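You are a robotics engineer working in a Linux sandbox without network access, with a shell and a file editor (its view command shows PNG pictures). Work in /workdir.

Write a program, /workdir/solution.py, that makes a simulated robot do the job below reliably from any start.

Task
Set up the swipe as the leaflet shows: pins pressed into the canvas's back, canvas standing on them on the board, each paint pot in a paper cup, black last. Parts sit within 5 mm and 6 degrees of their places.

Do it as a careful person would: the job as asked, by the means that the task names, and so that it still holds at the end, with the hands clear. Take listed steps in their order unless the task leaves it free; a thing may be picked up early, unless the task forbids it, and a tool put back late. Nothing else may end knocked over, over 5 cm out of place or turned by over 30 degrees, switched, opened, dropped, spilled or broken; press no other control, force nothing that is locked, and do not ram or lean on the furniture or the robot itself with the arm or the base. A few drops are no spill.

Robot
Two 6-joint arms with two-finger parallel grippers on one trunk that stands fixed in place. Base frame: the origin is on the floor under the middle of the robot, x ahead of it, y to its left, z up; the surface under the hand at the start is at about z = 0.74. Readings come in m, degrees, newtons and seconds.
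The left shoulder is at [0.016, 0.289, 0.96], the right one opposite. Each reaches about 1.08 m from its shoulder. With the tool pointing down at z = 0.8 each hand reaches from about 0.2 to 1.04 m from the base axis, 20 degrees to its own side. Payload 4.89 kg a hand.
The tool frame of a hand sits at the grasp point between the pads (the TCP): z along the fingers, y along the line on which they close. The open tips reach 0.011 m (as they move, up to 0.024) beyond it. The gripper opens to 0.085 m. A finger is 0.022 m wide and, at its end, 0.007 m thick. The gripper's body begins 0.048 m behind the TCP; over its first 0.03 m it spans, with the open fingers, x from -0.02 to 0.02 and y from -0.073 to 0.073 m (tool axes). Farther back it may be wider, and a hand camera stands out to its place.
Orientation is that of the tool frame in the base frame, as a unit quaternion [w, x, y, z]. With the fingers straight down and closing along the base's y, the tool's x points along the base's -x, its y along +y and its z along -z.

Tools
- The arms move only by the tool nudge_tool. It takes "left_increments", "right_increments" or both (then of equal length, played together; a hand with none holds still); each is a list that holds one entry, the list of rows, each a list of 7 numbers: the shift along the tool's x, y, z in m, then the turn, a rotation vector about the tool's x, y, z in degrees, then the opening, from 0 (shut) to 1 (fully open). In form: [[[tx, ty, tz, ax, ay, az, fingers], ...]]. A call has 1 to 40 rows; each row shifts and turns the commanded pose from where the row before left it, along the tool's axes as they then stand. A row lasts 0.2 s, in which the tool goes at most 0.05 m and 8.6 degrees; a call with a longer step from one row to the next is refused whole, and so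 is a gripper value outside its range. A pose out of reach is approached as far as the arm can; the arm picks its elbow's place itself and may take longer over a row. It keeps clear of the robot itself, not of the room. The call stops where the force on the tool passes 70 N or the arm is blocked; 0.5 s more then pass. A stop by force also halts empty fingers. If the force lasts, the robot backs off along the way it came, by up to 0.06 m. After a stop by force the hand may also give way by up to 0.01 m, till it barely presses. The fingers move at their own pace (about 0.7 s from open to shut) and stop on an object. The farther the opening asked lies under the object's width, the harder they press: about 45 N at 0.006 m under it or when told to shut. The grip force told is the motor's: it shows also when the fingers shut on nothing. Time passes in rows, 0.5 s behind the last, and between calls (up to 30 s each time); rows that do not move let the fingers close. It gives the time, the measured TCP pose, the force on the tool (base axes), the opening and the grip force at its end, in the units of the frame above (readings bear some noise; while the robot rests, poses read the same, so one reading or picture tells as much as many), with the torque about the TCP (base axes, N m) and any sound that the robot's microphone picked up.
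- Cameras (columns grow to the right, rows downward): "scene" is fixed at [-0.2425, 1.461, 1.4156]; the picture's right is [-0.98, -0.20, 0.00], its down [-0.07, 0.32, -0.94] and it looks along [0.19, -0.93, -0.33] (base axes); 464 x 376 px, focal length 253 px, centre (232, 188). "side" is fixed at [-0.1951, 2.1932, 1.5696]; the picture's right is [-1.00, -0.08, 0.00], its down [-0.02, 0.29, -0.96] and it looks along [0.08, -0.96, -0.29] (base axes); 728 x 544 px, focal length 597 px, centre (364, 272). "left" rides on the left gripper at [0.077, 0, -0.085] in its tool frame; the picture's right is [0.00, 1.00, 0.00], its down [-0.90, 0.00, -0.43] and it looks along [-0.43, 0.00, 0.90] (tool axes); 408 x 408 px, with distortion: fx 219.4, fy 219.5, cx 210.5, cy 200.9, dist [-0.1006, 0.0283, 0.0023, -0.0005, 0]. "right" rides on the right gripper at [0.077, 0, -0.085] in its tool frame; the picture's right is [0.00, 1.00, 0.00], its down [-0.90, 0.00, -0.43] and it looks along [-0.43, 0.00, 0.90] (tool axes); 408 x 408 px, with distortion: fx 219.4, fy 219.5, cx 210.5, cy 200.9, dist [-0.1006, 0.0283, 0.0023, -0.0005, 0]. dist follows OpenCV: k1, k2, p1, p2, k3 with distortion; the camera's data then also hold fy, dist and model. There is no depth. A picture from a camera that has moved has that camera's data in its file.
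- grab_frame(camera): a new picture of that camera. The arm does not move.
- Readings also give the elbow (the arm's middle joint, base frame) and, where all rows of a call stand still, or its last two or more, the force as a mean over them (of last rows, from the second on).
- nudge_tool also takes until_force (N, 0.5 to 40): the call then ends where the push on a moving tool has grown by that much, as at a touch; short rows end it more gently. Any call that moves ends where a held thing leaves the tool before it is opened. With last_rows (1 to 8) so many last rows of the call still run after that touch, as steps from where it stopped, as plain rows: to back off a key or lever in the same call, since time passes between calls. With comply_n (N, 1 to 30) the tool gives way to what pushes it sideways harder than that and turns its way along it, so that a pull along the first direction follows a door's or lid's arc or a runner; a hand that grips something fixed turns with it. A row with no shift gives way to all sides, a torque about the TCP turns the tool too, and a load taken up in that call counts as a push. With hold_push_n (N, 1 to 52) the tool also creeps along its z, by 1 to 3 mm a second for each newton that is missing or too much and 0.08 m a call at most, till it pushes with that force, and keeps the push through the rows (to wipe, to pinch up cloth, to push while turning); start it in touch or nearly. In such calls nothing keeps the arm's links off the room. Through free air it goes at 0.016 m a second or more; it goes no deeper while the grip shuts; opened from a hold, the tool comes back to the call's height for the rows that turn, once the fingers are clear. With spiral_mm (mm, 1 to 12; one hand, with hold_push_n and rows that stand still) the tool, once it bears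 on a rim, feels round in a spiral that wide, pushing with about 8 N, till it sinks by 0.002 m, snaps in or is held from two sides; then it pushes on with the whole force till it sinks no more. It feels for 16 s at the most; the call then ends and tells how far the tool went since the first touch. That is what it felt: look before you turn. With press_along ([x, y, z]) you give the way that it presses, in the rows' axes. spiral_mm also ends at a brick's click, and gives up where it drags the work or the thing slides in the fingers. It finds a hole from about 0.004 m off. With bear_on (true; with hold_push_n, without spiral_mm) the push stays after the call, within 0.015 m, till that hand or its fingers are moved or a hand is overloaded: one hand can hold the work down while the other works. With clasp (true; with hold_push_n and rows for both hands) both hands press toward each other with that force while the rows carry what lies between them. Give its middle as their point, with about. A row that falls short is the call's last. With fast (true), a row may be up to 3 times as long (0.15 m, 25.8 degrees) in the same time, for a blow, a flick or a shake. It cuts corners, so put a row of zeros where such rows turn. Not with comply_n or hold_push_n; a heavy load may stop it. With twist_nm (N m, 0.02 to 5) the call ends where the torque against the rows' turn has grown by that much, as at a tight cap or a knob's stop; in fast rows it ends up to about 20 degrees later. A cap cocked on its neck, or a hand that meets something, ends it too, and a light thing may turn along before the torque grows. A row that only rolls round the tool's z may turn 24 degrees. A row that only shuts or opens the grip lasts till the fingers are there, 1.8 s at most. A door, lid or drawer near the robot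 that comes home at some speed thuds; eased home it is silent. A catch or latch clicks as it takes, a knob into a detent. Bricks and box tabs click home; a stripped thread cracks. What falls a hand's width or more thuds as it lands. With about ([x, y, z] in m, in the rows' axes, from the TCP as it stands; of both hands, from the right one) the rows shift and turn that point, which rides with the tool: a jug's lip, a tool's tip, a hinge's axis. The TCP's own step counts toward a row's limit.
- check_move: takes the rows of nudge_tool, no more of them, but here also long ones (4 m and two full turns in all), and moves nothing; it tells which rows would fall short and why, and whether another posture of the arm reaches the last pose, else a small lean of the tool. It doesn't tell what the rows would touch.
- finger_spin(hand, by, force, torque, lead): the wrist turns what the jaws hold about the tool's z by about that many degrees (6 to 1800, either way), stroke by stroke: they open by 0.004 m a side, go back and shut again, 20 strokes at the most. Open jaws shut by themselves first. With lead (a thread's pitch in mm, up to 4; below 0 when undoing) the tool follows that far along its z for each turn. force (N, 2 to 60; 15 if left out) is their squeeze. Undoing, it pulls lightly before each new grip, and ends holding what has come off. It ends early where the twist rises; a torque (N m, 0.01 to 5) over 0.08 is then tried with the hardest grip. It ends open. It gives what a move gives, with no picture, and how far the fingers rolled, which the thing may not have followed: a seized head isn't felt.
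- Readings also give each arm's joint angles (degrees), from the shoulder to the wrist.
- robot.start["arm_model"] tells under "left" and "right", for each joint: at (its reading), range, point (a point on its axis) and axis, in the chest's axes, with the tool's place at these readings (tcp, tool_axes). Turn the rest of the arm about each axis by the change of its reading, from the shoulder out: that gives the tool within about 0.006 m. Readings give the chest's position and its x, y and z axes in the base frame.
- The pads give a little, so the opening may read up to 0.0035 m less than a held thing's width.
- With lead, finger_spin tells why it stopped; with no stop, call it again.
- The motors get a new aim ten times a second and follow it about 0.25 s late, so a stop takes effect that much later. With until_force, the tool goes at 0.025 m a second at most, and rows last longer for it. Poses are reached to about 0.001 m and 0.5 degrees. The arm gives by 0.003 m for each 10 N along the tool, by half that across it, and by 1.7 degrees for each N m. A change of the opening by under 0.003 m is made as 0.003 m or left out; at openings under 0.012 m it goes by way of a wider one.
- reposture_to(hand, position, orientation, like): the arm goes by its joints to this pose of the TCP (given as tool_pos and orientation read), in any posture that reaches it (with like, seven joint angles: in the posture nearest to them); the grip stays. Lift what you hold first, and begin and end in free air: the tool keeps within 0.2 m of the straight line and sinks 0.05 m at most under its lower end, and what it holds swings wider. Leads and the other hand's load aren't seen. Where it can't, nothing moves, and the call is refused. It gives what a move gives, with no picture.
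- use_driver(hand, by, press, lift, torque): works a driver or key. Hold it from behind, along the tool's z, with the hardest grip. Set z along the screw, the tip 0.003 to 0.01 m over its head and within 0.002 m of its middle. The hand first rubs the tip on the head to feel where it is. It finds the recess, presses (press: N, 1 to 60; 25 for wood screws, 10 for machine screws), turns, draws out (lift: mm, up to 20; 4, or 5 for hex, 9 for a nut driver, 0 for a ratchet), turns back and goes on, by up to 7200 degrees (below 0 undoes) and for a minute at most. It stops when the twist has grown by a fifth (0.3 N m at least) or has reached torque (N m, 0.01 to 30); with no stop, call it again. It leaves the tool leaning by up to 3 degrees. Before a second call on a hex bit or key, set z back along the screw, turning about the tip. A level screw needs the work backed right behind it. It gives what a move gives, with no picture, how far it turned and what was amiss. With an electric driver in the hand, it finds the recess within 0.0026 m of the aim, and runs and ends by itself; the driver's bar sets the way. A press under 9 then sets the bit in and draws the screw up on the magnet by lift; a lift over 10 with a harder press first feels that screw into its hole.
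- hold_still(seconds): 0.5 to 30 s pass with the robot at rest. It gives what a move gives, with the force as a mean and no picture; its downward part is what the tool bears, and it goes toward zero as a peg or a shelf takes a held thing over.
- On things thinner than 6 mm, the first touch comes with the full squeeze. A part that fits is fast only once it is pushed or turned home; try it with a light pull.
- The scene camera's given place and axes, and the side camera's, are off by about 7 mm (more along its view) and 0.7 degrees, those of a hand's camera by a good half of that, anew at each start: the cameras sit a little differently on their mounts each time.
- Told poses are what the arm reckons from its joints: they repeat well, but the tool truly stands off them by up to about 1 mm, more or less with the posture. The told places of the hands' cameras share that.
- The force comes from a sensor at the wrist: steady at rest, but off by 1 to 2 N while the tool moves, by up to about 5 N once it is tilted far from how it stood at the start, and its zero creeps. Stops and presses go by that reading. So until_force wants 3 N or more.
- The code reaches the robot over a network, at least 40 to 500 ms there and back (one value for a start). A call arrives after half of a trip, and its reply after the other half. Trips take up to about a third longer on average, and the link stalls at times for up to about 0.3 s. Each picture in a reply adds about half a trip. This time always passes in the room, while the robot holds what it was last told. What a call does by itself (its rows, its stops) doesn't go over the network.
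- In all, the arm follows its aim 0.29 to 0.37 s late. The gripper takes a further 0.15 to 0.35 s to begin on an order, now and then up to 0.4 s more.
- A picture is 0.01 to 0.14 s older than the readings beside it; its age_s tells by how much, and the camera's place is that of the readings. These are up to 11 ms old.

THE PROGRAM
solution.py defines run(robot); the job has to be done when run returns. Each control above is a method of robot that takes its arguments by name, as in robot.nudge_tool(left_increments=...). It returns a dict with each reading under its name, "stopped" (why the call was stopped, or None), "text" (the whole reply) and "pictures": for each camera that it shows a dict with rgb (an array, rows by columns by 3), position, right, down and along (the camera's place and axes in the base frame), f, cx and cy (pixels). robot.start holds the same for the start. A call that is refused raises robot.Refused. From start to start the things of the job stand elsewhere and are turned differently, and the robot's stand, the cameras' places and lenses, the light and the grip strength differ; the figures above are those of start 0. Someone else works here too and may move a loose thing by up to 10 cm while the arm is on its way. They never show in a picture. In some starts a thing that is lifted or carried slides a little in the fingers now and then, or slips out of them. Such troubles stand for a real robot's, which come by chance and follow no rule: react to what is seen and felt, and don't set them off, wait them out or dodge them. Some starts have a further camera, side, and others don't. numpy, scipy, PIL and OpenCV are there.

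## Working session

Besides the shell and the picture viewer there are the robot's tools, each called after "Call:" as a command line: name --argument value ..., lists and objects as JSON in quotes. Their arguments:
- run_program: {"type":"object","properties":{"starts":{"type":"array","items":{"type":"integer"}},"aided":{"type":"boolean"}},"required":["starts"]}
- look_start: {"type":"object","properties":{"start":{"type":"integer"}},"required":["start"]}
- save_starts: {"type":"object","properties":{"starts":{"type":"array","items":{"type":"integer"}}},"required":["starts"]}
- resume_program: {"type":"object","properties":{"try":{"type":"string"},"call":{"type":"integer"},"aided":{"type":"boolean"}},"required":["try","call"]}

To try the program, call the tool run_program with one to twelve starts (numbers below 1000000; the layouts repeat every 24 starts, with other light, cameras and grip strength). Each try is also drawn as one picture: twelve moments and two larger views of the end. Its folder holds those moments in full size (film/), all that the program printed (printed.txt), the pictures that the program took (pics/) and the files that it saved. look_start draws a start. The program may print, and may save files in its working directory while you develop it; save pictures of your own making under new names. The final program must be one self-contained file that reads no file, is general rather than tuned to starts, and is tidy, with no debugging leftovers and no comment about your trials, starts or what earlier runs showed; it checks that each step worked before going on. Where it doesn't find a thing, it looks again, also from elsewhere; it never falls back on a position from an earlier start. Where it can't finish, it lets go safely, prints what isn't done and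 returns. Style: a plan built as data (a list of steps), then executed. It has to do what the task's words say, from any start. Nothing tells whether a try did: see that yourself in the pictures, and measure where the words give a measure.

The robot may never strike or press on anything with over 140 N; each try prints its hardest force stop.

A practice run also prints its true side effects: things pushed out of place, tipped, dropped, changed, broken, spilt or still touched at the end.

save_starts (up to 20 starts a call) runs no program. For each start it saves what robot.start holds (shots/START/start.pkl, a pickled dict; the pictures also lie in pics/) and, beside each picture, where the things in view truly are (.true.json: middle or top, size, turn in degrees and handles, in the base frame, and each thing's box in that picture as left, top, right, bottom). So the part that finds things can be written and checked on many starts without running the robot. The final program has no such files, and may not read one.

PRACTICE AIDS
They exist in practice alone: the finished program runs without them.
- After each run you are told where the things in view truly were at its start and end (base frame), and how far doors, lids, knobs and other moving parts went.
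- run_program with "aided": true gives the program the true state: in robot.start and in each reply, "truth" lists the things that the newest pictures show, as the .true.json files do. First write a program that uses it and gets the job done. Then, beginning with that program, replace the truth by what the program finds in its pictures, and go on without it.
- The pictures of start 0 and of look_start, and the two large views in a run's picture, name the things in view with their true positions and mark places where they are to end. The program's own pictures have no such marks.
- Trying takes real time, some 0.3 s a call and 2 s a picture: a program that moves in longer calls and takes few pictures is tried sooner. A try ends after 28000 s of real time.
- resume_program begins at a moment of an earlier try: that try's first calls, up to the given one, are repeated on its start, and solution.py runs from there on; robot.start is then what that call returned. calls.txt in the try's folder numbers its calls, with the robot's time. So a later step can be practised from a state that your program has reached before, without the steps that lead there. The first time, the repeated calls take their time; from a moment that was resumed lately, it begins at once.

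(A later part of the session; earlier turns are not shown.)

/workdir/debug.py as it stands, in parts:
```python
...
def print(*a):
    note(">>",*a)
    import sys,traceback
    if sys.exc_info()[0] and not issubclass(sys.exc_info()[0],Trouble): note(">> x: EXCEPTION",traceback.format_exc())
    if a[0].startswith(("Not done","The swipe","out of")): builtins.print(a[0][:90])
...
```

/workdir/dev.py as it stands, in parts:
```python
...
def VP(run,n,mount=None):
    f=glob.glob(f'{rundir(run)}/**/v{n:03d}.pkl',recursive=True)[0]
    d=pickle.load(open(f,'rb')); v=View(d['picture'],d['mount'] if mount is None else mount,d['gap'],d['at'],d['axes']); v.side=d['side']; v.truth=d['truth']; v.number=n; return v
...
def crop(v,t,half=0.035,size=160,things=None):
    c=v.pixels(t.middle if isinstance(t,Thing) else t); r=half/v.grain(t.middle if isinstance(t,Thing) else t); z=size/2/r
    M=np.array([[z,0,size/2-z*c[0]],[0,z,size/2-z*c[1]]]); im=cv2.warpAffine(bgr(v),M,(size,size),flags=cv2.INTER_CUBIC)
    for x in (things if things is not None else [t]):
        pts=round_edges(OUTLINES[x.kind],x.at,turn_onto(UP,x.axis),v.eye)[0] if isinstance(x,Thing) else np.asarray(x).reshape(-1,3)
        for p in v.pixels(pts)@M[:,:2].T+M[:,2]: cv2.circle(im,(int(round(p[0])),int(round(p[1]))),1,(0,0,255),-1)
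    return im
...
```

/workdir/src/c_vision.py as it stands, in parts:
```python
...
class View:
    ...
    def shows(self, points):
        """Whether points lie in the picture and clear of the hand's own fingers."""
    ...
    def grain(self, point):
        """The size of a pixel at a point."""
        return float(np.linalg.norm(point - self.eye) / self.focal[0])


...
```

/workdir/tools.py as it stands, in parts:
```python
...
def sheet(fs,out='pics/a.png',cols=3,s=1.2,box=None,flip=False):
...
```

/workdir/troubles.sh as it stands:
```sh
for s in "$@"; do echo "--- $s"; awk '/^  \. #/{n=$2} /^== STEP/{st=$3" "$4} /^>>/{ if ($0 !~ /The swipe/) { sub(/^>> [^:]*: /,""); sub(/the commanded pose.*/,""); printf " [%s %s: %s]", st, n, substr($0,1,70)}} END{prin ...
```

Call:
run_program --starts '[32,33,34,35,36,37,38,39,43,44,46,47]' --aided true

```text
start 32: the program ran to its end; ended at 974 s after 367 calls; force stops 0; side effects: none; picture: runs/026_start32/film.png
truly, at the start (base frame, m): narrow canvas middle [0.767, 0.335, 0.751], turned 2.0 degrees; small paper cup middle [0.688, -0.197, 0.768], turned -5.0 degrees; green paint pot middle [0.964, -0.021, 0.778], turned -159.0 degrees; small paper cup middle [0.667, -0.288, 0.768], turned 2.0 degrees; magenta paint pot middle [0.952, -0.32, 0.778], turned -75.0 degrees; small paper cup middle [0.825, -0.352, 0.768], turned 24.0 degrees; teal paint pot middle [0.964, -0.197, 0.778], turned 34.0 degrees; small paper cup middle [0.818, -0.18, 0.768], turned -6.0 degrees; violet paint pot middle [0.817, -0.437, 0.778], turned -88.0 degrees; small paper cup middle [0.77, -0.265, 0.768], turned -25.0 degrees; black paint pot middle [0.86, -0.255, 0.778], turned 3.0 degrees; blue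 push pin middle [1.003, 0.389, 0.752], turned -26.0 degrees; blue push pin middle [0.728, 0.512, 0.752], turned -173.0 degrees
truly, at the end (base frame, m): narrow canvas middle [0.751, 0.062, 0.794], turned 90.0 degrees; small paper cup middle [0.865, -0.008, 0.779], turned -165.0 degrees; green paint pot middle [0.864, 0.197, 0.795], turned -159.0 degrees; small paper cup middle [0.864, -0.076, 0.779], turned -108.0 degrees; magenta paint pot middle [0.865, 0.127, 0.795], turned -29.0 degrees; small paper cup middle [0.864, 0.197, 0.779], turned 151.0 degrees; teal paint pot middle [0.864, 0.06, 0.795], turned 85.0 degrees; small paper cup middle [0.865, 0.127, 0.779], turned 135.0 degrees; violet paint pot middle [0.865, -0.009, 0.795], turned -18.0 degrees; small paper cup middle [0.864, 0.06, 0.779], turned 49.0 degrees; black paint pot middle [0.864, -0.077, 0.795], turned 43.0 degrees; blue push pin middle [0.714, -0.077, 0.774], turned 171.0 degrees; blue push pin middle [0.788, -0.077, 0.774], turned -92.0 degrees; pin block middle [0.797, 0.45, 0.75], turned -90.0 degrees
The swipe is set up.

start 33: the program ran to its end; ended at 790 s after 309 calls; force stops 0; side effects: none; picture: runs/026_start33/film.png
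truly, at the start (base frame, m): narrow canvas middle [0.838, 0.287, 0.751], turned -172.0 degrees; small paper cup middle [0.675, -0.244, 0.768], turned -27.0 degrees; green paint pot middle [0.951, -0.153, 0.778], turned -90.0 degrees; small paper cup middle [0.661, -0.336, 0.768], turned -11.0 degrees; magenta paint pot middle [0.98, -0.372, 0.778], turned 127.0 degrees; small paper cup middle [0.772, -0.445, 0.768], turned -34.0 degrees; teal paint pot middle [0.878, -0.231, 0.778], turned -7.0 degrees; small paper cup middle [0.787, -0.252, 0.768], turned 0.0 degrees; violet paint pot middle [0.696, -0.546, 0.778], turned -109.0 degrees; small paper cup middle [0.788, -0.353, 0.768], turned -12.0 degrees; black paint pot middle [0.882, -0.337, 0.778], turned 11.0 degrees; blue push pin middle [0.773, 0.501, 0.752], turned 134.0 degrees; blue push pin middle [0.944, 0.518, 0.752], turned -169.0 degrees; blue push pin middle [0.864, 0.493, 0.752], turned 159.0 degrees; blue push pin middle [0.963, 0.444, 0.752], turned -178.0 degrees; pin block middle [0.797, 0.4, 0.75], turned -90.0 degrees
truly, at the end (base frame, m): narrow canvas middle [0.75, 0.011, 0.794], turned -90.0 degrees; small paper cup middle [0.864, 0.077, 0.779], turned -147.0 degrees; green paint pot middle [0.863, 0.146, 0.795], turned -71.0 degrees; small paper cup middle [0.864, 0.146, 0.779], turned -79.0 degrees; magenta paint pot middle [0.864, 0.077, 0.795], turned -173.0 degrees; small paper cup middle [0.865, -0.126, 0.779], turned -94.0 degrees; teal paint pot middle [0.865, 0.01, 0.795], turned 13.0 degrees; small paper cup middle [0.865, 0.01, 0.779], turned 21.0 degrees; violet paint pot middle [0.865, -0.058, 0.795], turned 162.0 degrees; small paper cup middle [0.865, -0.058,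 0.779], turned 7.0 degrees; black paint pot middle [0.865, -0.126, 0.795], turned 61.0 degrees; blue push pin middle [0.714, 0.149, 0.774], turned -91.0 degrees; blue push pin middle [0.788, 0.149, 0.774], turned -95.0 degrees; blue push pin middle [0.787, -0.128, 0.774], turned 21.0 degrees; blue push pin middle [0.713, -0.128, 0.774], turned -176.0 degrees; pin block middle [0.797, 0.4, 0.75], turned -90.0 degrees
The swipe is set up.

start 34: the program ran to its end; ended at 887 s after 351 calls; force stops 0; side effects: none; picture: runs/026_start34/film.png
truly, at the start (base frame, m): narrow canvas middle [0.882, 0.228, 0.751], turned -1.0 degrees; small paper cup middle [0.648, -0.271, 0.768], turned 1.0 degrees; green paint pot middle [0.979, -0.248, 0.778], turned -1.0 degrees; small paper cup middle [0.64, -0.374, 0.768], turned 1.0 degrees; magenta paint pot middle [0.966, -0.402, 0.778], turned -4.0 degrees; small paper cup middle [0.812, -0.452, 0.768], turned 19.0 degrees; teal paint pot middle [0.893, -0.26, 0.778], turned 2.0 degrees; small paper cup middle [0.771, -0.268, 0.768], turned 7.0 degrees; violet paint pot middle [0.842, -0.548, 0.778], turned -174.0 degrees; small paper cup middle [0.734, -0.361, 0.768], turned 59.0 degrees; black paint pot middle [0.866, -0.364, 0.778], turned 8.0 degrees; blue push pin middle [0.82, 0.472, 0.752], turned -42.0 degrees; blue push pin middle [0.676, 0.368, 0.752], turned 121.0 degrees; blue push pin middle [0.931, 0.298, 0.752], turned 118.0 degrees; blue push pin middle [1.048, 0.33, 0.752], turned 53.0 degrees; pin block middle [0.839, 0.35, 0.75], turned -82.0 degrees
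truly, at the end (base frame, m): narrow canvas middle [0.752, -0.04, 0.794], turned 90.0 degrees; small paper cup middle [0.865, 0.027, 0.779], turned -131.0 degrees; green paint pot middle [0.866, 0.097, 0.795], turned 19.0 degrees; small paper cup middle [0.864, -0.176, 0.779], turned -59.0 degrees; magenta paint pot middle [0.865, 0.027, 0.795], turned 56.0 degrees; small paper cup middle [0.866, 0.097, 0.779], turned -31.0 degrees; teal paint pot middle [0.865, -0.041, 0.795], turned 92.0 degrees; small paper cup middle [0.864, -0.041, 0.779], turned 18.0 degrees; violet paint pot middle [0.864, -0.107, 0.795], turned -113.0 degrees; small paper cup middle [0.864, -0.108, 0.779], turned 9.0 degrees; black paint pot middle [0.864, -0.176, 0.795], turned 68.0 degrees; blue push pin middle [0.789, 0.099, 0.774], turned -42.0 degrees; blue push pin middle [0.715, -0.178, 0.774], turned -156.0 degrees; blue push pin middle [0.789, -0.178, 0.774], turned 124.0 degrees; blue push pin middle [0.715, 0.099, 0.774], turned -116.0 degrees
The swipe is set up.

start 35: the program ran to its end; ended at 842 s after 318 calls; force stops 0; side effects: none; picture: runs/026_start35/film.png
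truly, at the start (base frame, m): narrow canvas middle [0.861, 0.126, 0.751], turned 2.0 degrees; small paper cup middle [0.737, -0.379, 0.768], turned 10.0 degrees; green paint pot middle [1.015, -0.341, 0.778], turned -25.0 degrees; small paper cup middle [0.7, -0.457, 0.768], turned 13.0 degrees; magenta paint pot middle [1.026, -0.506, 0.778], turned -10.0 degrees; small paper cup middle [0.71, -0.551, 0.768], turned -17.0 degrees; teal paint pot middle [0.91, -0.388, 0.778], turned -11.0 degrees; small paper cup middle [0.821, -0.396, 0.768], turned -8.0 degrees; violet paint pot middle [0.931, -0.596, 0.778], turned 35.0 degrees; small paper cup middle [0.834, -0.484, 0.768], turned -4.0 degrees; black paint pot middle [0.935, -0.495, 0.778], turned -9.0 degrees; blue push pin middle [0.846, 0.343, 0.752], turned 136.0 degrees; blue push pin middle [0.7, 0.261, 0.752], turned 178.0 degrees; blue push pin middle [0.997, 0.284, 0.752], turned 167.0 degrees; blue push pin middle [0.933, 0.399, 0.752], turned 93.0 degrees
truly, at the end (base frame, m): narrow canvas middle [0.801, -0.14, 0.794], turned 90.0 degrees; small paper cup middle [0.916, -0.139, 0.779], turned -89.0 degrees; green paint pot middle [0.913, -0.005, 0.795], turned 15.0 degrees; small paper cup middle [0.915, -0.072, 0.779], turned -135.0 degrees; magenta paint pot middle [0.915, -0.071, 0.795], turned 33.0 degrees; small paper cup middle [0.914, -0.004, 0.779], turned 54.0 degrees; teal paint pot middle [0.916, -0.14, 0.795], turned 39.0 degrees; small paper cup middle [0.915, -0.208, 0.779], turned -27.0 degrees; violet paint pot middle [0.915, -0.208, 0.795], turned 23.0 degrees; small paper cup middle [0.915, -0.277, 0.779], turned 55.0 degrees; black paint pot middle [0.914, -0.276, 0.795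], turned -59.0 degrees; blue push pin middle [0.839, -0.001, 0.774], turned -98.0 degrees; blue push pin middle [0.765, -0.001, 0.774], turned -79.0 degrees; blue push pin middle [0.837, -0.278, 0.774], turned 148.0 degrees; blue push pin middle [0.763, -0.278, 0.774], turned -74.0 degrees
The swipe is set up.

start 36: the program ran to its end; ended at 771 s after 324 calls; force stops 0; side effects: none; picture: runs/026_start36/film.png
truly, at the start (base frame, m): narrow canvas middle [0.792, 0.22, 0.751], turned 0.0 degrees; small paper cup middle [0.648, -0.202, 0.768], turned 5.0 degrees; green paint pot middle [0.962, -0.145, 0.778], turned -95.0 degrees; small paper cup middle [0.663, -0.36, 0.768], turned 1.0 degrees; magenta paint pot middle [0.995, -0.309, 0.778], turned -98.0 degrees; small paper cup middle [0.794, -0.521, 0.768], turned -12.0 degrees; teal paint pot middle [0.866, -0.286, 0.778], turned 9.0 degrees; small paper cup middle [0.74, -0.279, 0.768], turned -8.0 degrees; violet paint pot middle [0.966, -0.465, 0.778], turned 133.0 degrees; small paper cup middle [0.777, -0.399, 0.768], turned -10.0 degrees; black paint pot middle [0.862, -0.417, 0.778], turned -3.0 degrees; blue push pin middle [0.657, 0.37, 0.752], turned 78.0 degrees; blue push pin middle [0.838, 0.429, 0.752], turned 43.0 degrees; blue push pin middle [1.04, 0.367, 0.752], turned 142.0 degrees; pin block middle [0.797, 0.35, 0.75], turned -90.0 degrees; pouring board middle [0.796, -0.04, 0.757], turned -90.0 degrees
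truly, at the end (base frame, m): narrow canvas middle [0.753, -0.039, 0.794], turned 90.0 degrees; small paper cup middle [0.864, 0.096, 0.779], turned 34.0 degrees; green paint pot middle [0.864, 0.096, 0.795], turned -85.0 degrees; small paper cup middle [0.865, -0.107, 0.779], turned -90.0 degrees; magenta paint pot middle [0.866, 0.028, 0.795], turned -47.0 degrees; small paper cup middle [0.865, -0.176, 0.779], turned 49.0 degrees; teal paint pot middle [0.865, -0.041, 0.795], turned 59.0 degrees; small paper cup middle [0.866, 0.029, 0.779], turned -108.0 degrees; violet paint pot middle [0.866, -0.108, 0.795], turned -167.0 degrees; small paper cup middle [0.865, -0.041, 0.779], turned 71.0 degrees; black paint pot middle [0.865, -0.176, 0.795], turned 57.0 degrees; blue push pin middle [0.716, -0.178, 0.774], turned -95.0 degrees; blue push pin middle [0.79, -0.178, 0.774], turned 14.0 degrees
The swipe is set up.

start 37: the program ran to its end; ended at 879 s after 333 calls; force stops 0; side effects: none; picture: runs/026_start37/film.png
truly, at the start (base frame, m): narrow canvas middle [0.825, 0.108, 0.751], turned 2.0 degrees; small paper cup middle [0.726, -0.377, 0.768], turned 23.0 degrees; green paint pot middle [1.045, -0.383, 0.778], turned -14.0 degrees; small paper cup middle [0.71, -0.474, 0.768], turned -4.0 degrees; magenta paint pot middle [0.98, -0.578, 0.778], turned 65.0 degrees; small paper cup middle [0.787, -0.562, 0.768], turned 12.0 degrees; teal paint pot middle [0.93, -0.396, 0.778], turned 0.0 degrees; small paper cup middle [0.833, -0.37, 0.768], turned 2.0 degrees; violet paint pot middle [0.761, -0.649, 0.778], turned 5.0 degrees; small paper cup middle [0.823, -0.447, 0.768], turned 3.0 degrees; black paint pot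 middle [0.982, -0.476, 0.778], turned 93.0 degrees; blue push pin middle [0.72, 0.343, 0.752], turned 114.0 degrees; blue push pin middle [0.975, 0.341, 0.752], turned 138.0 degrees; blue push pin middle [1.0, 0.275, 0.752], turned 90.0 degrees; blue push pin middle [0.82, 0.208, 0.752], turned 77.0 degrees
truly, at the end (base frame, m): narrow canvas middle [0.802, -0.14, 0.794], turned 90.0 degrees; small paper cup middle [0.915, -0.005, 0.779], turned 22.0 degrees; green paint pot middle [0.914, -0.005, 0.795], turned 16.0 degrees; small paper cup middle [0.915, -0.14, 0.779], turned -105.0 degrees; magenta paint pot middle [0.915, -0.071, 0.795], turned 124.0 degrees; small paper cup middle [0.915, -0.071, 0.779], turned -150.0 degrees; teal paint pot middle [0.915, -0.14, 0.795], turned 80.0 degrees; small paper cup middle [0.915, -0.208, 0.779], turned 1.0 degrees; violet paint pot middle [0.915, -0.208, 0.795], turned -25.0 degrees; small paper cup middle [0.915, -0.276, 0.779], turned 64.0 degrees; black paint pot middle [0.915, -0.276, 0.795], turned 153.0 degrees; blue push pin middle [0.839, -0.001, 0.774], turned -131.0 degrees; blue push pin middle [0.765, -0.001, 0.774], turned -57.0 degrees; blue push pin middle [0.764, -0.278, 0.774], turned -168.0 degrees; blue push pin middle [0.838, -0.278, 0.774], turned -89.0 degrees
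The swipe is set up.

start 38: the program ran to its end; ended at 894 s after 336 calls; force stops 0; side effects: none; picture: runs/026_start38/film.png
truly, at the start (base frame, m): narrow canvas middle [0.783, 0.32, 0.751], turned 2.0 degrees; small paper cup middle [0.684, -0.198, 0.768], turned -3.0 degrees; green paint pot middle [0.961, -0.177, 0.778], turned 14.0 degrees; small paper cup middle [0.646, -0.281, 0.768], turned 8.0 degrees; magenta paint pot middle [0.936, -0.321, 0.778], turned 25.0 degrees; small paper cup middle [0.658, -0.395, 0.768], turned 21.0 degrees; teal paint pot middle [0.979, -0.029, 0.778], turned -47.0 degrees; small paper cup middle [0.784, -0.166, 0.768], turned 10.0 degrees; violet paint pot middle [0.816, -0.38, 0.778], turned -72.0 degrees; small paper cup middle [0.758, -0.278, 0.768], turned 2.0 degrees; black paint pot middle [0.869, -0.2, 0.778], turned 14.0 degrees; blue push pin middle [0.631, 0.125, 0.752], turned 157.0 degrees; blue push pin middle [0.82, 0.405, 0.752], turned -141.0 degrees; blue push pin middle [0.883, 0.573, 0.752], turned 70.0 degrees; blue push pin middle [0.888, 0.458, 0.757], turned -37.0 degrees; pin block middle [0.785, 0.455, 0.75], turned -89.0 degrees
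truly, at the end (base frame, m): narrow canvas middle [0.752, 0.06, 0.794], turned 90.0 degrees; small paper cup middle [0.864, 0.059, 0.779], turned -125.0 degrees; green paint pot middle [0.864, 0.195, 0.795], turned 4.0 degrees; small paper cup middle [0.865, 0.127, 0.779], turned -142.0 degrees; magenta paint pot middle [0.865, 0.127, 0.795], turned 95.0 degrees; small paper cup middle [0.864, 0.196, 0.779], turned -98.0 degrees; teal paint pot middle [0.864, 0.059, 0.795], turned -6.0 degrees; small paper cup middle [0.866, -0.008, 0.779], turned 130.0 degrees; violet paint pot middle [0.865, -0.009, 0.795], turned -2.0 degrees; small paper cup middle [0.866, -0.077, 0.779], turned 72.0 degrees; black paint pot middle [0.865, -0.077, 0.795], turned 54.0 degrees; blue push pin middle [0.715, 0.198, 0.774], turned -82.0 degrees; blue push pin middle [0.715, -0.079, 0.774], turned 172.0 degrees; blue push pin middle [0.789, -0.078, 0.774], turned 139.0 degrees; pin block middle [0.785, 0.455, 0.75], turned -89.0 degrees
The swipe is set up.

start 39: the program ran to its end; ended at 1164 s after 396 calls; force stops 0; side effects: none; picture: runs/026_start39/film.png
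truly, at the start (base frame, m): narrow canvas middle [0.846, 0.169, 0.751], turned -1.0 degrees; small paper cup middle [0.744, -0.337, 0.768], turned 5.0 degrees; green paint pot middle [1.023, -0.157, 0.778], turned -127.0 degrees; small paper cup middle [0.711, -0.426, 0.768], turned 15.0 degrees; magenta paint pot middle [1.065, -0.347, 0.778], turned -120.0 degrees; small paper cup middle [0.752, -0.544, 0.768], turned -27.0 degrees; teal paint pot middle [0.912, -0.324, 0.778], turned 0.0 degrees; small paper cup middle [0.833, -0.323, 0.768], turned 14.0 degrees; violet paint pot middle [0.849, -0.585, 0.778], turned -95.0 degrees; small paper cup middle [0.827, -0.433, 0.768], turned -16.0 degrees; black paint pot middle [0.952, -0.404, 0.778], turned 13.0 degrees; blue push pin middle [0.965, 0.288, 0.752], turned 109.0 degrees; blue push pin middle [0.688, 0.416, 0.752], turned 140.0 degrees; blue push pin middle [1.05, 0.038, 0.752], turned -7.0 degrees; blue push pin middle [1.02, -0.05, 0.752], turned -146.0 degrees; pin block middle [0.871, 0.324, 0.75], turned -89.0 degrees
truly, at the end (base frame, m): narrow canvas middle [0.802, -0.09, 0.796], turned 90.0 degrees; small paper cup middle [0.915, -0.022, 0.779], turned -145.0 degrees; green paint pot middle [0.914, 0.045, 0.795], turned -120.0 degrees; small paper cup middle [0.915, -0.227, 0.779], turned 26.0 degrees; magenta paint pot middle [0.915, -0.021, 0.795], turned -77.0 degrees; small paper cup middle [0.914, -0.158, 0.779], turned -48.0 degrees; teal paint pot middle [0.915, -0.091, 0.795], turned 100.0 degrees; small paper cup middle [0.915, -0.091, 0.779], turned 53.0 degrees; violet paint pot middle [0.915, -0.158, 0.795], turned -25.0 degrees; small paper cup middle [0.915, 0.045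, 0.779], turned 17.0 degrees; black paint pot middle [0.915, -0.227, 0.795], turned 73.0 degrees; blue push pin middle [0.764, 0.049, 0.774], turned -106.0 degrees; blue push pin middle [0.765, -0.228, 0.774], turned -176.0 degrees; blue push pin middle [0.839, -0.228, 0.774], turned -120.0 degrees
The swipe is set up.

start 43: the program ran to its end; ended at 572 s after 185 calls; force stops 0; side effects: none; picture: runs/026_start43/film.png
truly, at the start (base frame, m): narrow canvas middle [0.862, 0.259, 0.751], turned -1.0 degrees; small paper cup middle [0.71, -0.232, 0.768], turned -22.0 degrees; green paint pot middle [1.039, -0.165, 0.778], turned 26.0 degrees; small paper cup middle [0.738, -0.34, 0.768], turned 2.0 degrees; magenta paint pot middle [1.015, -0.275, 0.778], turned 83.0 degrees; small paper cup middle [0.807, -0.449, 0.768], turned -1.0 degrees; teal paint pot middle [0.901, -0.221, 0.778], turned 3.0 degrees; small paper cup middle [0.815, -0.232, 0.768], turned -20.0 degrees; violet paint pot middle [1.012, -0.413, 0.778], turned -87.0 degrees; small paper cup middle [0.826, -0.332, 0.768], turned -14.0 degrees; black paint pot middle [0.917, -0.359, 0.778], turned 25.0 degrees; blue push pin middle [0.706, 0.139, 0.752], turned 93.0 degrees; blue push pin middle [0.728, 0.398, 0.752], turned 73.0 degrees; blue push pin middle [1.011, 0.422, 0.752], turned 77.0 degrees; blue push pin middle [0.926, 0.386, 0.77], turned -17.0 degrees; pouring board middle [0.846, 0.01, 0.757], turned -90.0 degrees
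truly, at the end (base frame, m): narrow canvas middle [0.863, 0.259, 0.751], turned -1.0 degrees; small paper cup middle [0.71, -0.232, 0.768], turned -22.0 degrees; green paint pot middle [1.039, -0.165, 0.778], turned 26.0 degrees; small paper cup middle [0.738, -0.34, 0.768], turned 2.0 degrees; magenta paint pot middle [1.015, -0.275, 0.778], turned 83.0 degrees; small paper cup middle [0.807, -0.449, 0.768], turned -1.0 degrees; teal paint pot middle [0.901, -0.221, 0.778], turned 3.0 degrees; small paper cup middle [0.815, -0.232, 0.768], turned -20.0 degrees; violet paint pot middle [1.012, -0.413, 0.778], turned -87.0 degrees; small paper cup middle [0.826, -0.332, 0.768], turned -14.0 degrees; black paint pot middle [0.917, -0.359, 0.778], turned 25.0 degrees; blue push pin middle [0.724, 0.224, 0.771], turned -85.0 degrees; blue push pin middle [1.001, 0.221, 0.771], turned 163.0 degrees; blue push pin middle [1.002, 0.294, 0.771], turned -172.0 degrees; blue push pin middle [0.926, 0.386, 0.77], turned -17.0 degrees
Not done:

start 44: the program ran to its end; ended at 912 s after 362 calls; force stops 0; side effects: none; picture: runs/026_start44/film.png
truly, at the start (base frame, m): narrow canvas middle [0.843, 0.265, 0.751], turned 0.0 degrees; small paper cup middle [0.718, -0.22, 0.768], turned 13.0 degrees; green paint pot middle [1.008, -0.157, 0.778], turned 15.0 degrees; small paper cup middle [0.728, -0.323, 0.768], turned 27.0 degrees; magenta paint pot middle [0.928, -0.439, 0.778], turned 133.0 degrees; small paper cup middle [0.821, -0.422, 0.768], turned -17.0 degrees; teal paint pot middle [0.965, -0.246, 0.778], turned 7.0 degrees; small paper cup middle [0.845, -0.249, 0.768], turned -3.0 degrees; violet paint pot middle [0.738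, -0.489, 0.778], turned -96.0 degrees; small paper cup middle [0.82, -0.334, 0.768], turned 16.0 degrees; black paint pot middle [0.958, -0.348, 0.778], turned 3.0 degrees; blue push pin middle [0.814, 0.361, 0.77], turned -76.0 degrees; blue push pin middle [0.755, 0.495, 0.752], turned -147.0 degrees; blue push pin middle [1.078, 0.267, 0.752], turned 85.0 degrees; blue push pin middle [1.074, 0.389, 0.752], turned 171.0 degrees
truly, at the end (base frame, m): narrow canvas middle [0.802, 0.011, 0.794], turned 90.0 degrees; small paper cup middle [0.916, 0.078, 0.779], turned -79.0 degrees; green paint pot middle [0.914, 0.147, 0.795], turned 25.0 degrees; small paper cup middle [0.915, 0.146, 0.779], turned -74.0 degrees; magenta paint pot middle [0.915, 0.078, 0.795], turned 162.0 degrees; small paper cup middle [0.914, 0.01, 0.779], turned -178.0 degrees; teal paint pot middle [0.914, 0.01, 0.795], turned 17.0 degrees; small paper cup middle [0.914, -0.057, 0.779], turned -13.0 degrees; violet paint pot middle [0.914, -0.057, 0.795], turned -176.0 degrees; small paper cup middle [0.914, -0.126, 0.779], turned 64.0 degrees; black paint pot middle [0.915, -0.127, 0.795], turned 64.0 degrees; blue push pin middle [0.84, -0.127, 0.774], turned 51.0 degrees; blue push pin middle [0.765, 0.149, 0.774], turned -71.0 degrees; blue push pin middle [0.839, 0.15, 0.774], turned -105.0 degrees; blue push pin middle [0.766, -0.128, 0.774], turned 48.0 degrees
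The swipe is set up.

start 46: the program ran to its end; ended at 985 s after 366 calls; force stops 0; side effects: none; picture: runs/026_start46/film.png
truly, at the start (base frame, m): narrow canvas middle [0.832, 0.236, 0.751], turned -6.0 degrees; small paper cup middle [0.674, -0.269, 0.768], turned 28.0 degrees; green paint pot middle [0.96, -0.277, 0.778], turned 28.0 degrees; small paper cup middle [0.659, -0.387, 0.768], turned 2.0 degrees; magenta paint pot middle [1.092, -0.376, 0.778], turned 21.0 degrees; small paper cup middle [0.722, -0.466, 0.768], turned -4.0 degrees; teal paint pot middle [0.854, -0.297, 0.778], turned -170.0 degrees; small paper cup middle [0.769, -0.269, 0.768], turned -15.0 degrees; violet paint pot middle [0.7, -0.55, 0.778], turned 64.0 degrees; small paper cup middle [0.769, -0.365, 0.768], turned -19.0 degrees; black paint pot middle [0.866, -0.39, 0.778], turned -21.0 degrees; blue push pin middle [0.637, 0.024, 0.752], turned -143.0 degrees; blue push pin middle [0.91, 0.421, 0.757], turned 28.0 degrees; blue push pin middle [0.952, 0.019, 0.752], turned 171.0 degrees; blue push pin middle [0.979, 0.127, 0.752], turned 144.0 degrees; pin block middle [0.812, 0.389, 0.75], turned -67.0 degrees
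truly, at the end (base frame, m): narrow canvas middle [0.752, -0.039, 0.794], turned 90.0 degrees; small paper cup middle [0.865, -0.04, 0.779], turned -111.0 degrees; green paint pot middle [0.864, 0.095, 0.795], turned 48.0 degrees; small paper cup middle [0.865, 0.027, 0.779], turned -108.0 degrees; magenta paint pot middle [0.865, 0.026, 0.795], turned 80.0 degrees; small paper cup middle [0.864, 0.095, 0.779], turned 97.0 degrees; teal paint pot middle [0.865, -0.039, 0.795], turned -166.0 degrees; small paper cup middle [0.865, -0.107, 0.779], turned -65.0 degrees; violet paint pot middle [0.865, -0.108, 0.795], turned -16.0 degrees; small paper cup middle [0.864, -0.176, 0.779], turned -78.0 degrees; black paint pot middle [0.864, -0.176, 0.795], turned 35.0 degrees; blue push pin middle [0.714, 0.099, 0.774], turned -77.0 degrees; blue push pin middle [0.789, -0.178, 0.774], turned -101.0 degrees; blue push pin middle [0.715, -0.178, 0.774], turned -101.0 degrees; blue push pin middle [0.788, 0.099, 0.774], turned -104.0 degrees
The swipe is set up.

start 47: the program ran to its end; ended at 405 s after 144 calls; force stops 0; side effects: none; picture: runs/026_start47/film.png
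truly, at the start (base frame, m): narrow canvas middle [0.794, 0.219, 0.751], turned 3.0 degrees; small paper cup middle [0.649, -0.271, 0.768], turned -96.0 degrees; green paint pot middle [0.952, -0.289, 0.778], turned -80.0 degrees; small paper cup middle [0.673, -0.365, 0.768], turned 17.0 degrees; magenta paint pot middle [0.957, -0.455, 0.778], turned -92.0 degrees; small paper cup middle [0.709, -0.475, 0.768], turned 8.0 degrees; teal paint pot middle [0.865, -0.267, 0.778], turned 4.0 degrees; small paper cup middle [0.73, -0.28, 0.768], turned -89.0 degrees; violet paint pot middle [0.819, -0.498, 0.778], turned -6.0 degrees; small paper cup middle [0.766, -0.375, 0.768], turned 15.0 degrees; black paint pot middle [0.864, -0.402, 0.778], turned -6.0 degrees; blue push pin middle [0.846, 0.347, 0.77], turned -107.0 degrees; blue push pin middle [0.662, 0.381, 0.752], turned 89.0 degrees; blue push pin middle [0.968, 0.334, 0.752], turned 116.0 degrees; pin block middle [0.797, 0.35, 0.75], turned -90.0 degrees; pouring board middle [0.796, -0.04, 0.757], turned -90.0 degrees
truly, at the end (base frame, m): narrow canvas middle [0.795, 0.219, 0.751], turned 3.0 degrees; small paper cup middle [0.649, -0.271, 0.768], turned -96.0 degrees; green paint pot middle [0.952, -0.289, 0.778], turned -80.0 degrees; small paper cup middle [0.673, -0.365, 0.768], turned 17.0 degrees; magenta paint pot middle [0.957, -0.455, 0.778], turned -92.0 degrees; small paper cup middle [0.709, -0.475, 0.768], turned 8.0 degrees; teal paint pot middle [0.865, -0.267, 0.778], turned 4.0 degrees; small paper cup middle [0.73, -0.28, 0.768], turned -89.0 degrees; violet paint pot middle [0.819, -0.498, 0.778], turned -6.0 degrees; small paper cup middle [0.766, -0.375, 0.768], turned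 15.0 degrees; black paint pot middle [0.864, -0.402, 0.778], turned -6.0 degrees; blue push pin middle [0.846, 0.347, 0.77], turned -107.0 degrees; blue push pin middle [0.936, 0.189, 0.771], turned -180.0 degrees; blue push pin middle [0.932, 0.263, 0.771], turned -146.0 degrees; blue push pin middle [0.659, 0.175, 0.771], turned -117.0 degrees
Not done:
```

```bash
cd /workdir; sh troubles.sh $(ls runs | grep ^026); grep -h "down again" -B2 runs/026*/log.txt | grep down; python - <<'E'
from dev import *
ims=[]
for run,p in (('026_start43',[0.926,0.386,0.776]),('026_start47',[0.846,0.347,0.776])):
    k=0
    for n in range(10,50):
        try: v=VP(run,n)
        except: break
        p=np.array(p)
        if v.shows(p) and v.grain(p)<0.0016 and v.gap>0.06 and k<4 and n%3==0: ims.append(crop(v,p,0.06,250,things=[])); k+=1
    print([t for t in VP(run,10).truth if 'pin' in t['name']])
sheet(ims,cols=4,s=1)
E
```

```text
--- 026_start32
 [magenta pot #285: the pot is no longer where it was] [magenta pot #291: the pot is no longer where it was]
--- 026_start33

--- 026_start34

--- 026_start35

--- 026_start36

--- 026_start37
 [cup 1 #160: the cup is no longer where it was]
--- 026_start38

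--- 026_start39
 [pin 1 #37: the pin doesn't go in] [pin 1 #58: the pin doesn't go in] [cup 5 #283: the cup has slipped out]
--- 026_start43
 [pin 2 #72: the pin has slid in the fingers] [pin 3 #100: there is no way to take the pin] [pin 3 #123: the pin has slid in the fingers] [pin 4 #153: there is no way to take the pin] [pin 4 #157: there is no way to take the pin] [pin 4 #161: there is no way to take the pin] [pin 4 #165: there is no way to take the pin] [pin 4 #169: there is no way to take the pin] [pin 4 #173: there is no way to take the pin] [pin 4 #177: there is no way to take the pin] [pin 4 #181: there is no way to take the pin] [pin 4 #185: pin 4 pressed into the canvas; canvas standing on the board; cup 1 in ]
--- 026_start44
 [cup 1 #165: the cup is no longer where it was] [cup 3 #215: the cup has slipped out] [cup 3 #228: the cup has slipped out]
--- 026_start46
 [pin 2 #51: the pin is no longer where it was] [pin 4 #115: the pin is no longer where it was] [pin 4 #143: the pin doesn't go in]
--- 026_start47
 [pin 4 #110: there is no way to take the pin] [pin 4 #114: there is no way to take the pin] [pin 4 #120: the pin is no longer where it was] [pin 4 #124: there is no way to take the pin] [pin 4 #128: there is no way to take the pin] [pin 4 #132: there is no way to take the pin] [pin 4 #136: there is no way to take the pin] [pin 4 #140: there is no way to take the pin] [pin 4 #144: pin 4 pressed into the canvas; canvas standing on the board; cup 1 in ]
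   down [-0.1677  0.2321  3.3099]
   down again [0.1323 0.5321 2.8099]
[{'name': 'blue push pin', 'centre': [0.706, 0.139, 0.752], 'size': [0.026, 0.026, 0.044], 'yaw': 93.0, 'tilt': 95, 'foot_top_z': [0.734, 0.769]}, {'name': 'blue push pin', 'centre': [0.728, 0.398, 0.752], 'size': [0.026, 0.026, 0.044], 'yaw': 73.0, 'tilt': 95, 'foot_top_z': [0.734, 0.769]}, {'name': 'blue push pin', 'centre': [1.011, 0.422, 0.752], 'size': [0.026, 0.026, 0.044], 'yaw': 77.0, 'tilt': 95, 'foot_top_z': [0.734, 0.769]}, {'name': 'blue push pin', 'centre': [0.926, 0.386, 0.77], 'size': [0.026, 0.026, 0.044], 'yaw': -17.0, 'tilt': 0, 'foot_top_z': [0.748, 0.792]}]
[{'name': 'blue push pin', 'centre': [0.846, 0.347, 0.77], 'size': [0.026, 0.026, 0.044], 'yaw': -107.0, 'tilt': 3, 'foot_top_z': [0.748, 0.793]}, {'name': 'blue push pin', 'centre': [0.662, 0.381, 0.752], 'size': [0.026, 0.026, 0.044], 'yaw': 89.0, 'tilt': 95, 'foot_top_z': [0.734, 0.769]}, {'name': 'blue push pin', 'centre': [0.968, 0.334, 0.752], 'size': [0.026, 0.026, 0.044], 'yaw': 116.0, 'tilt': 95, 'foot_top_z': [0.734, 0.769]}, {'name': 'blue push pin', 'centre': [0.888, 0.389, 0.752], 'size': [0.026, 0.026, 0.044], 'yaw': 114.0, 'tilt': 95, 'foot_top_z': [0.732, 0.771]}]
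```

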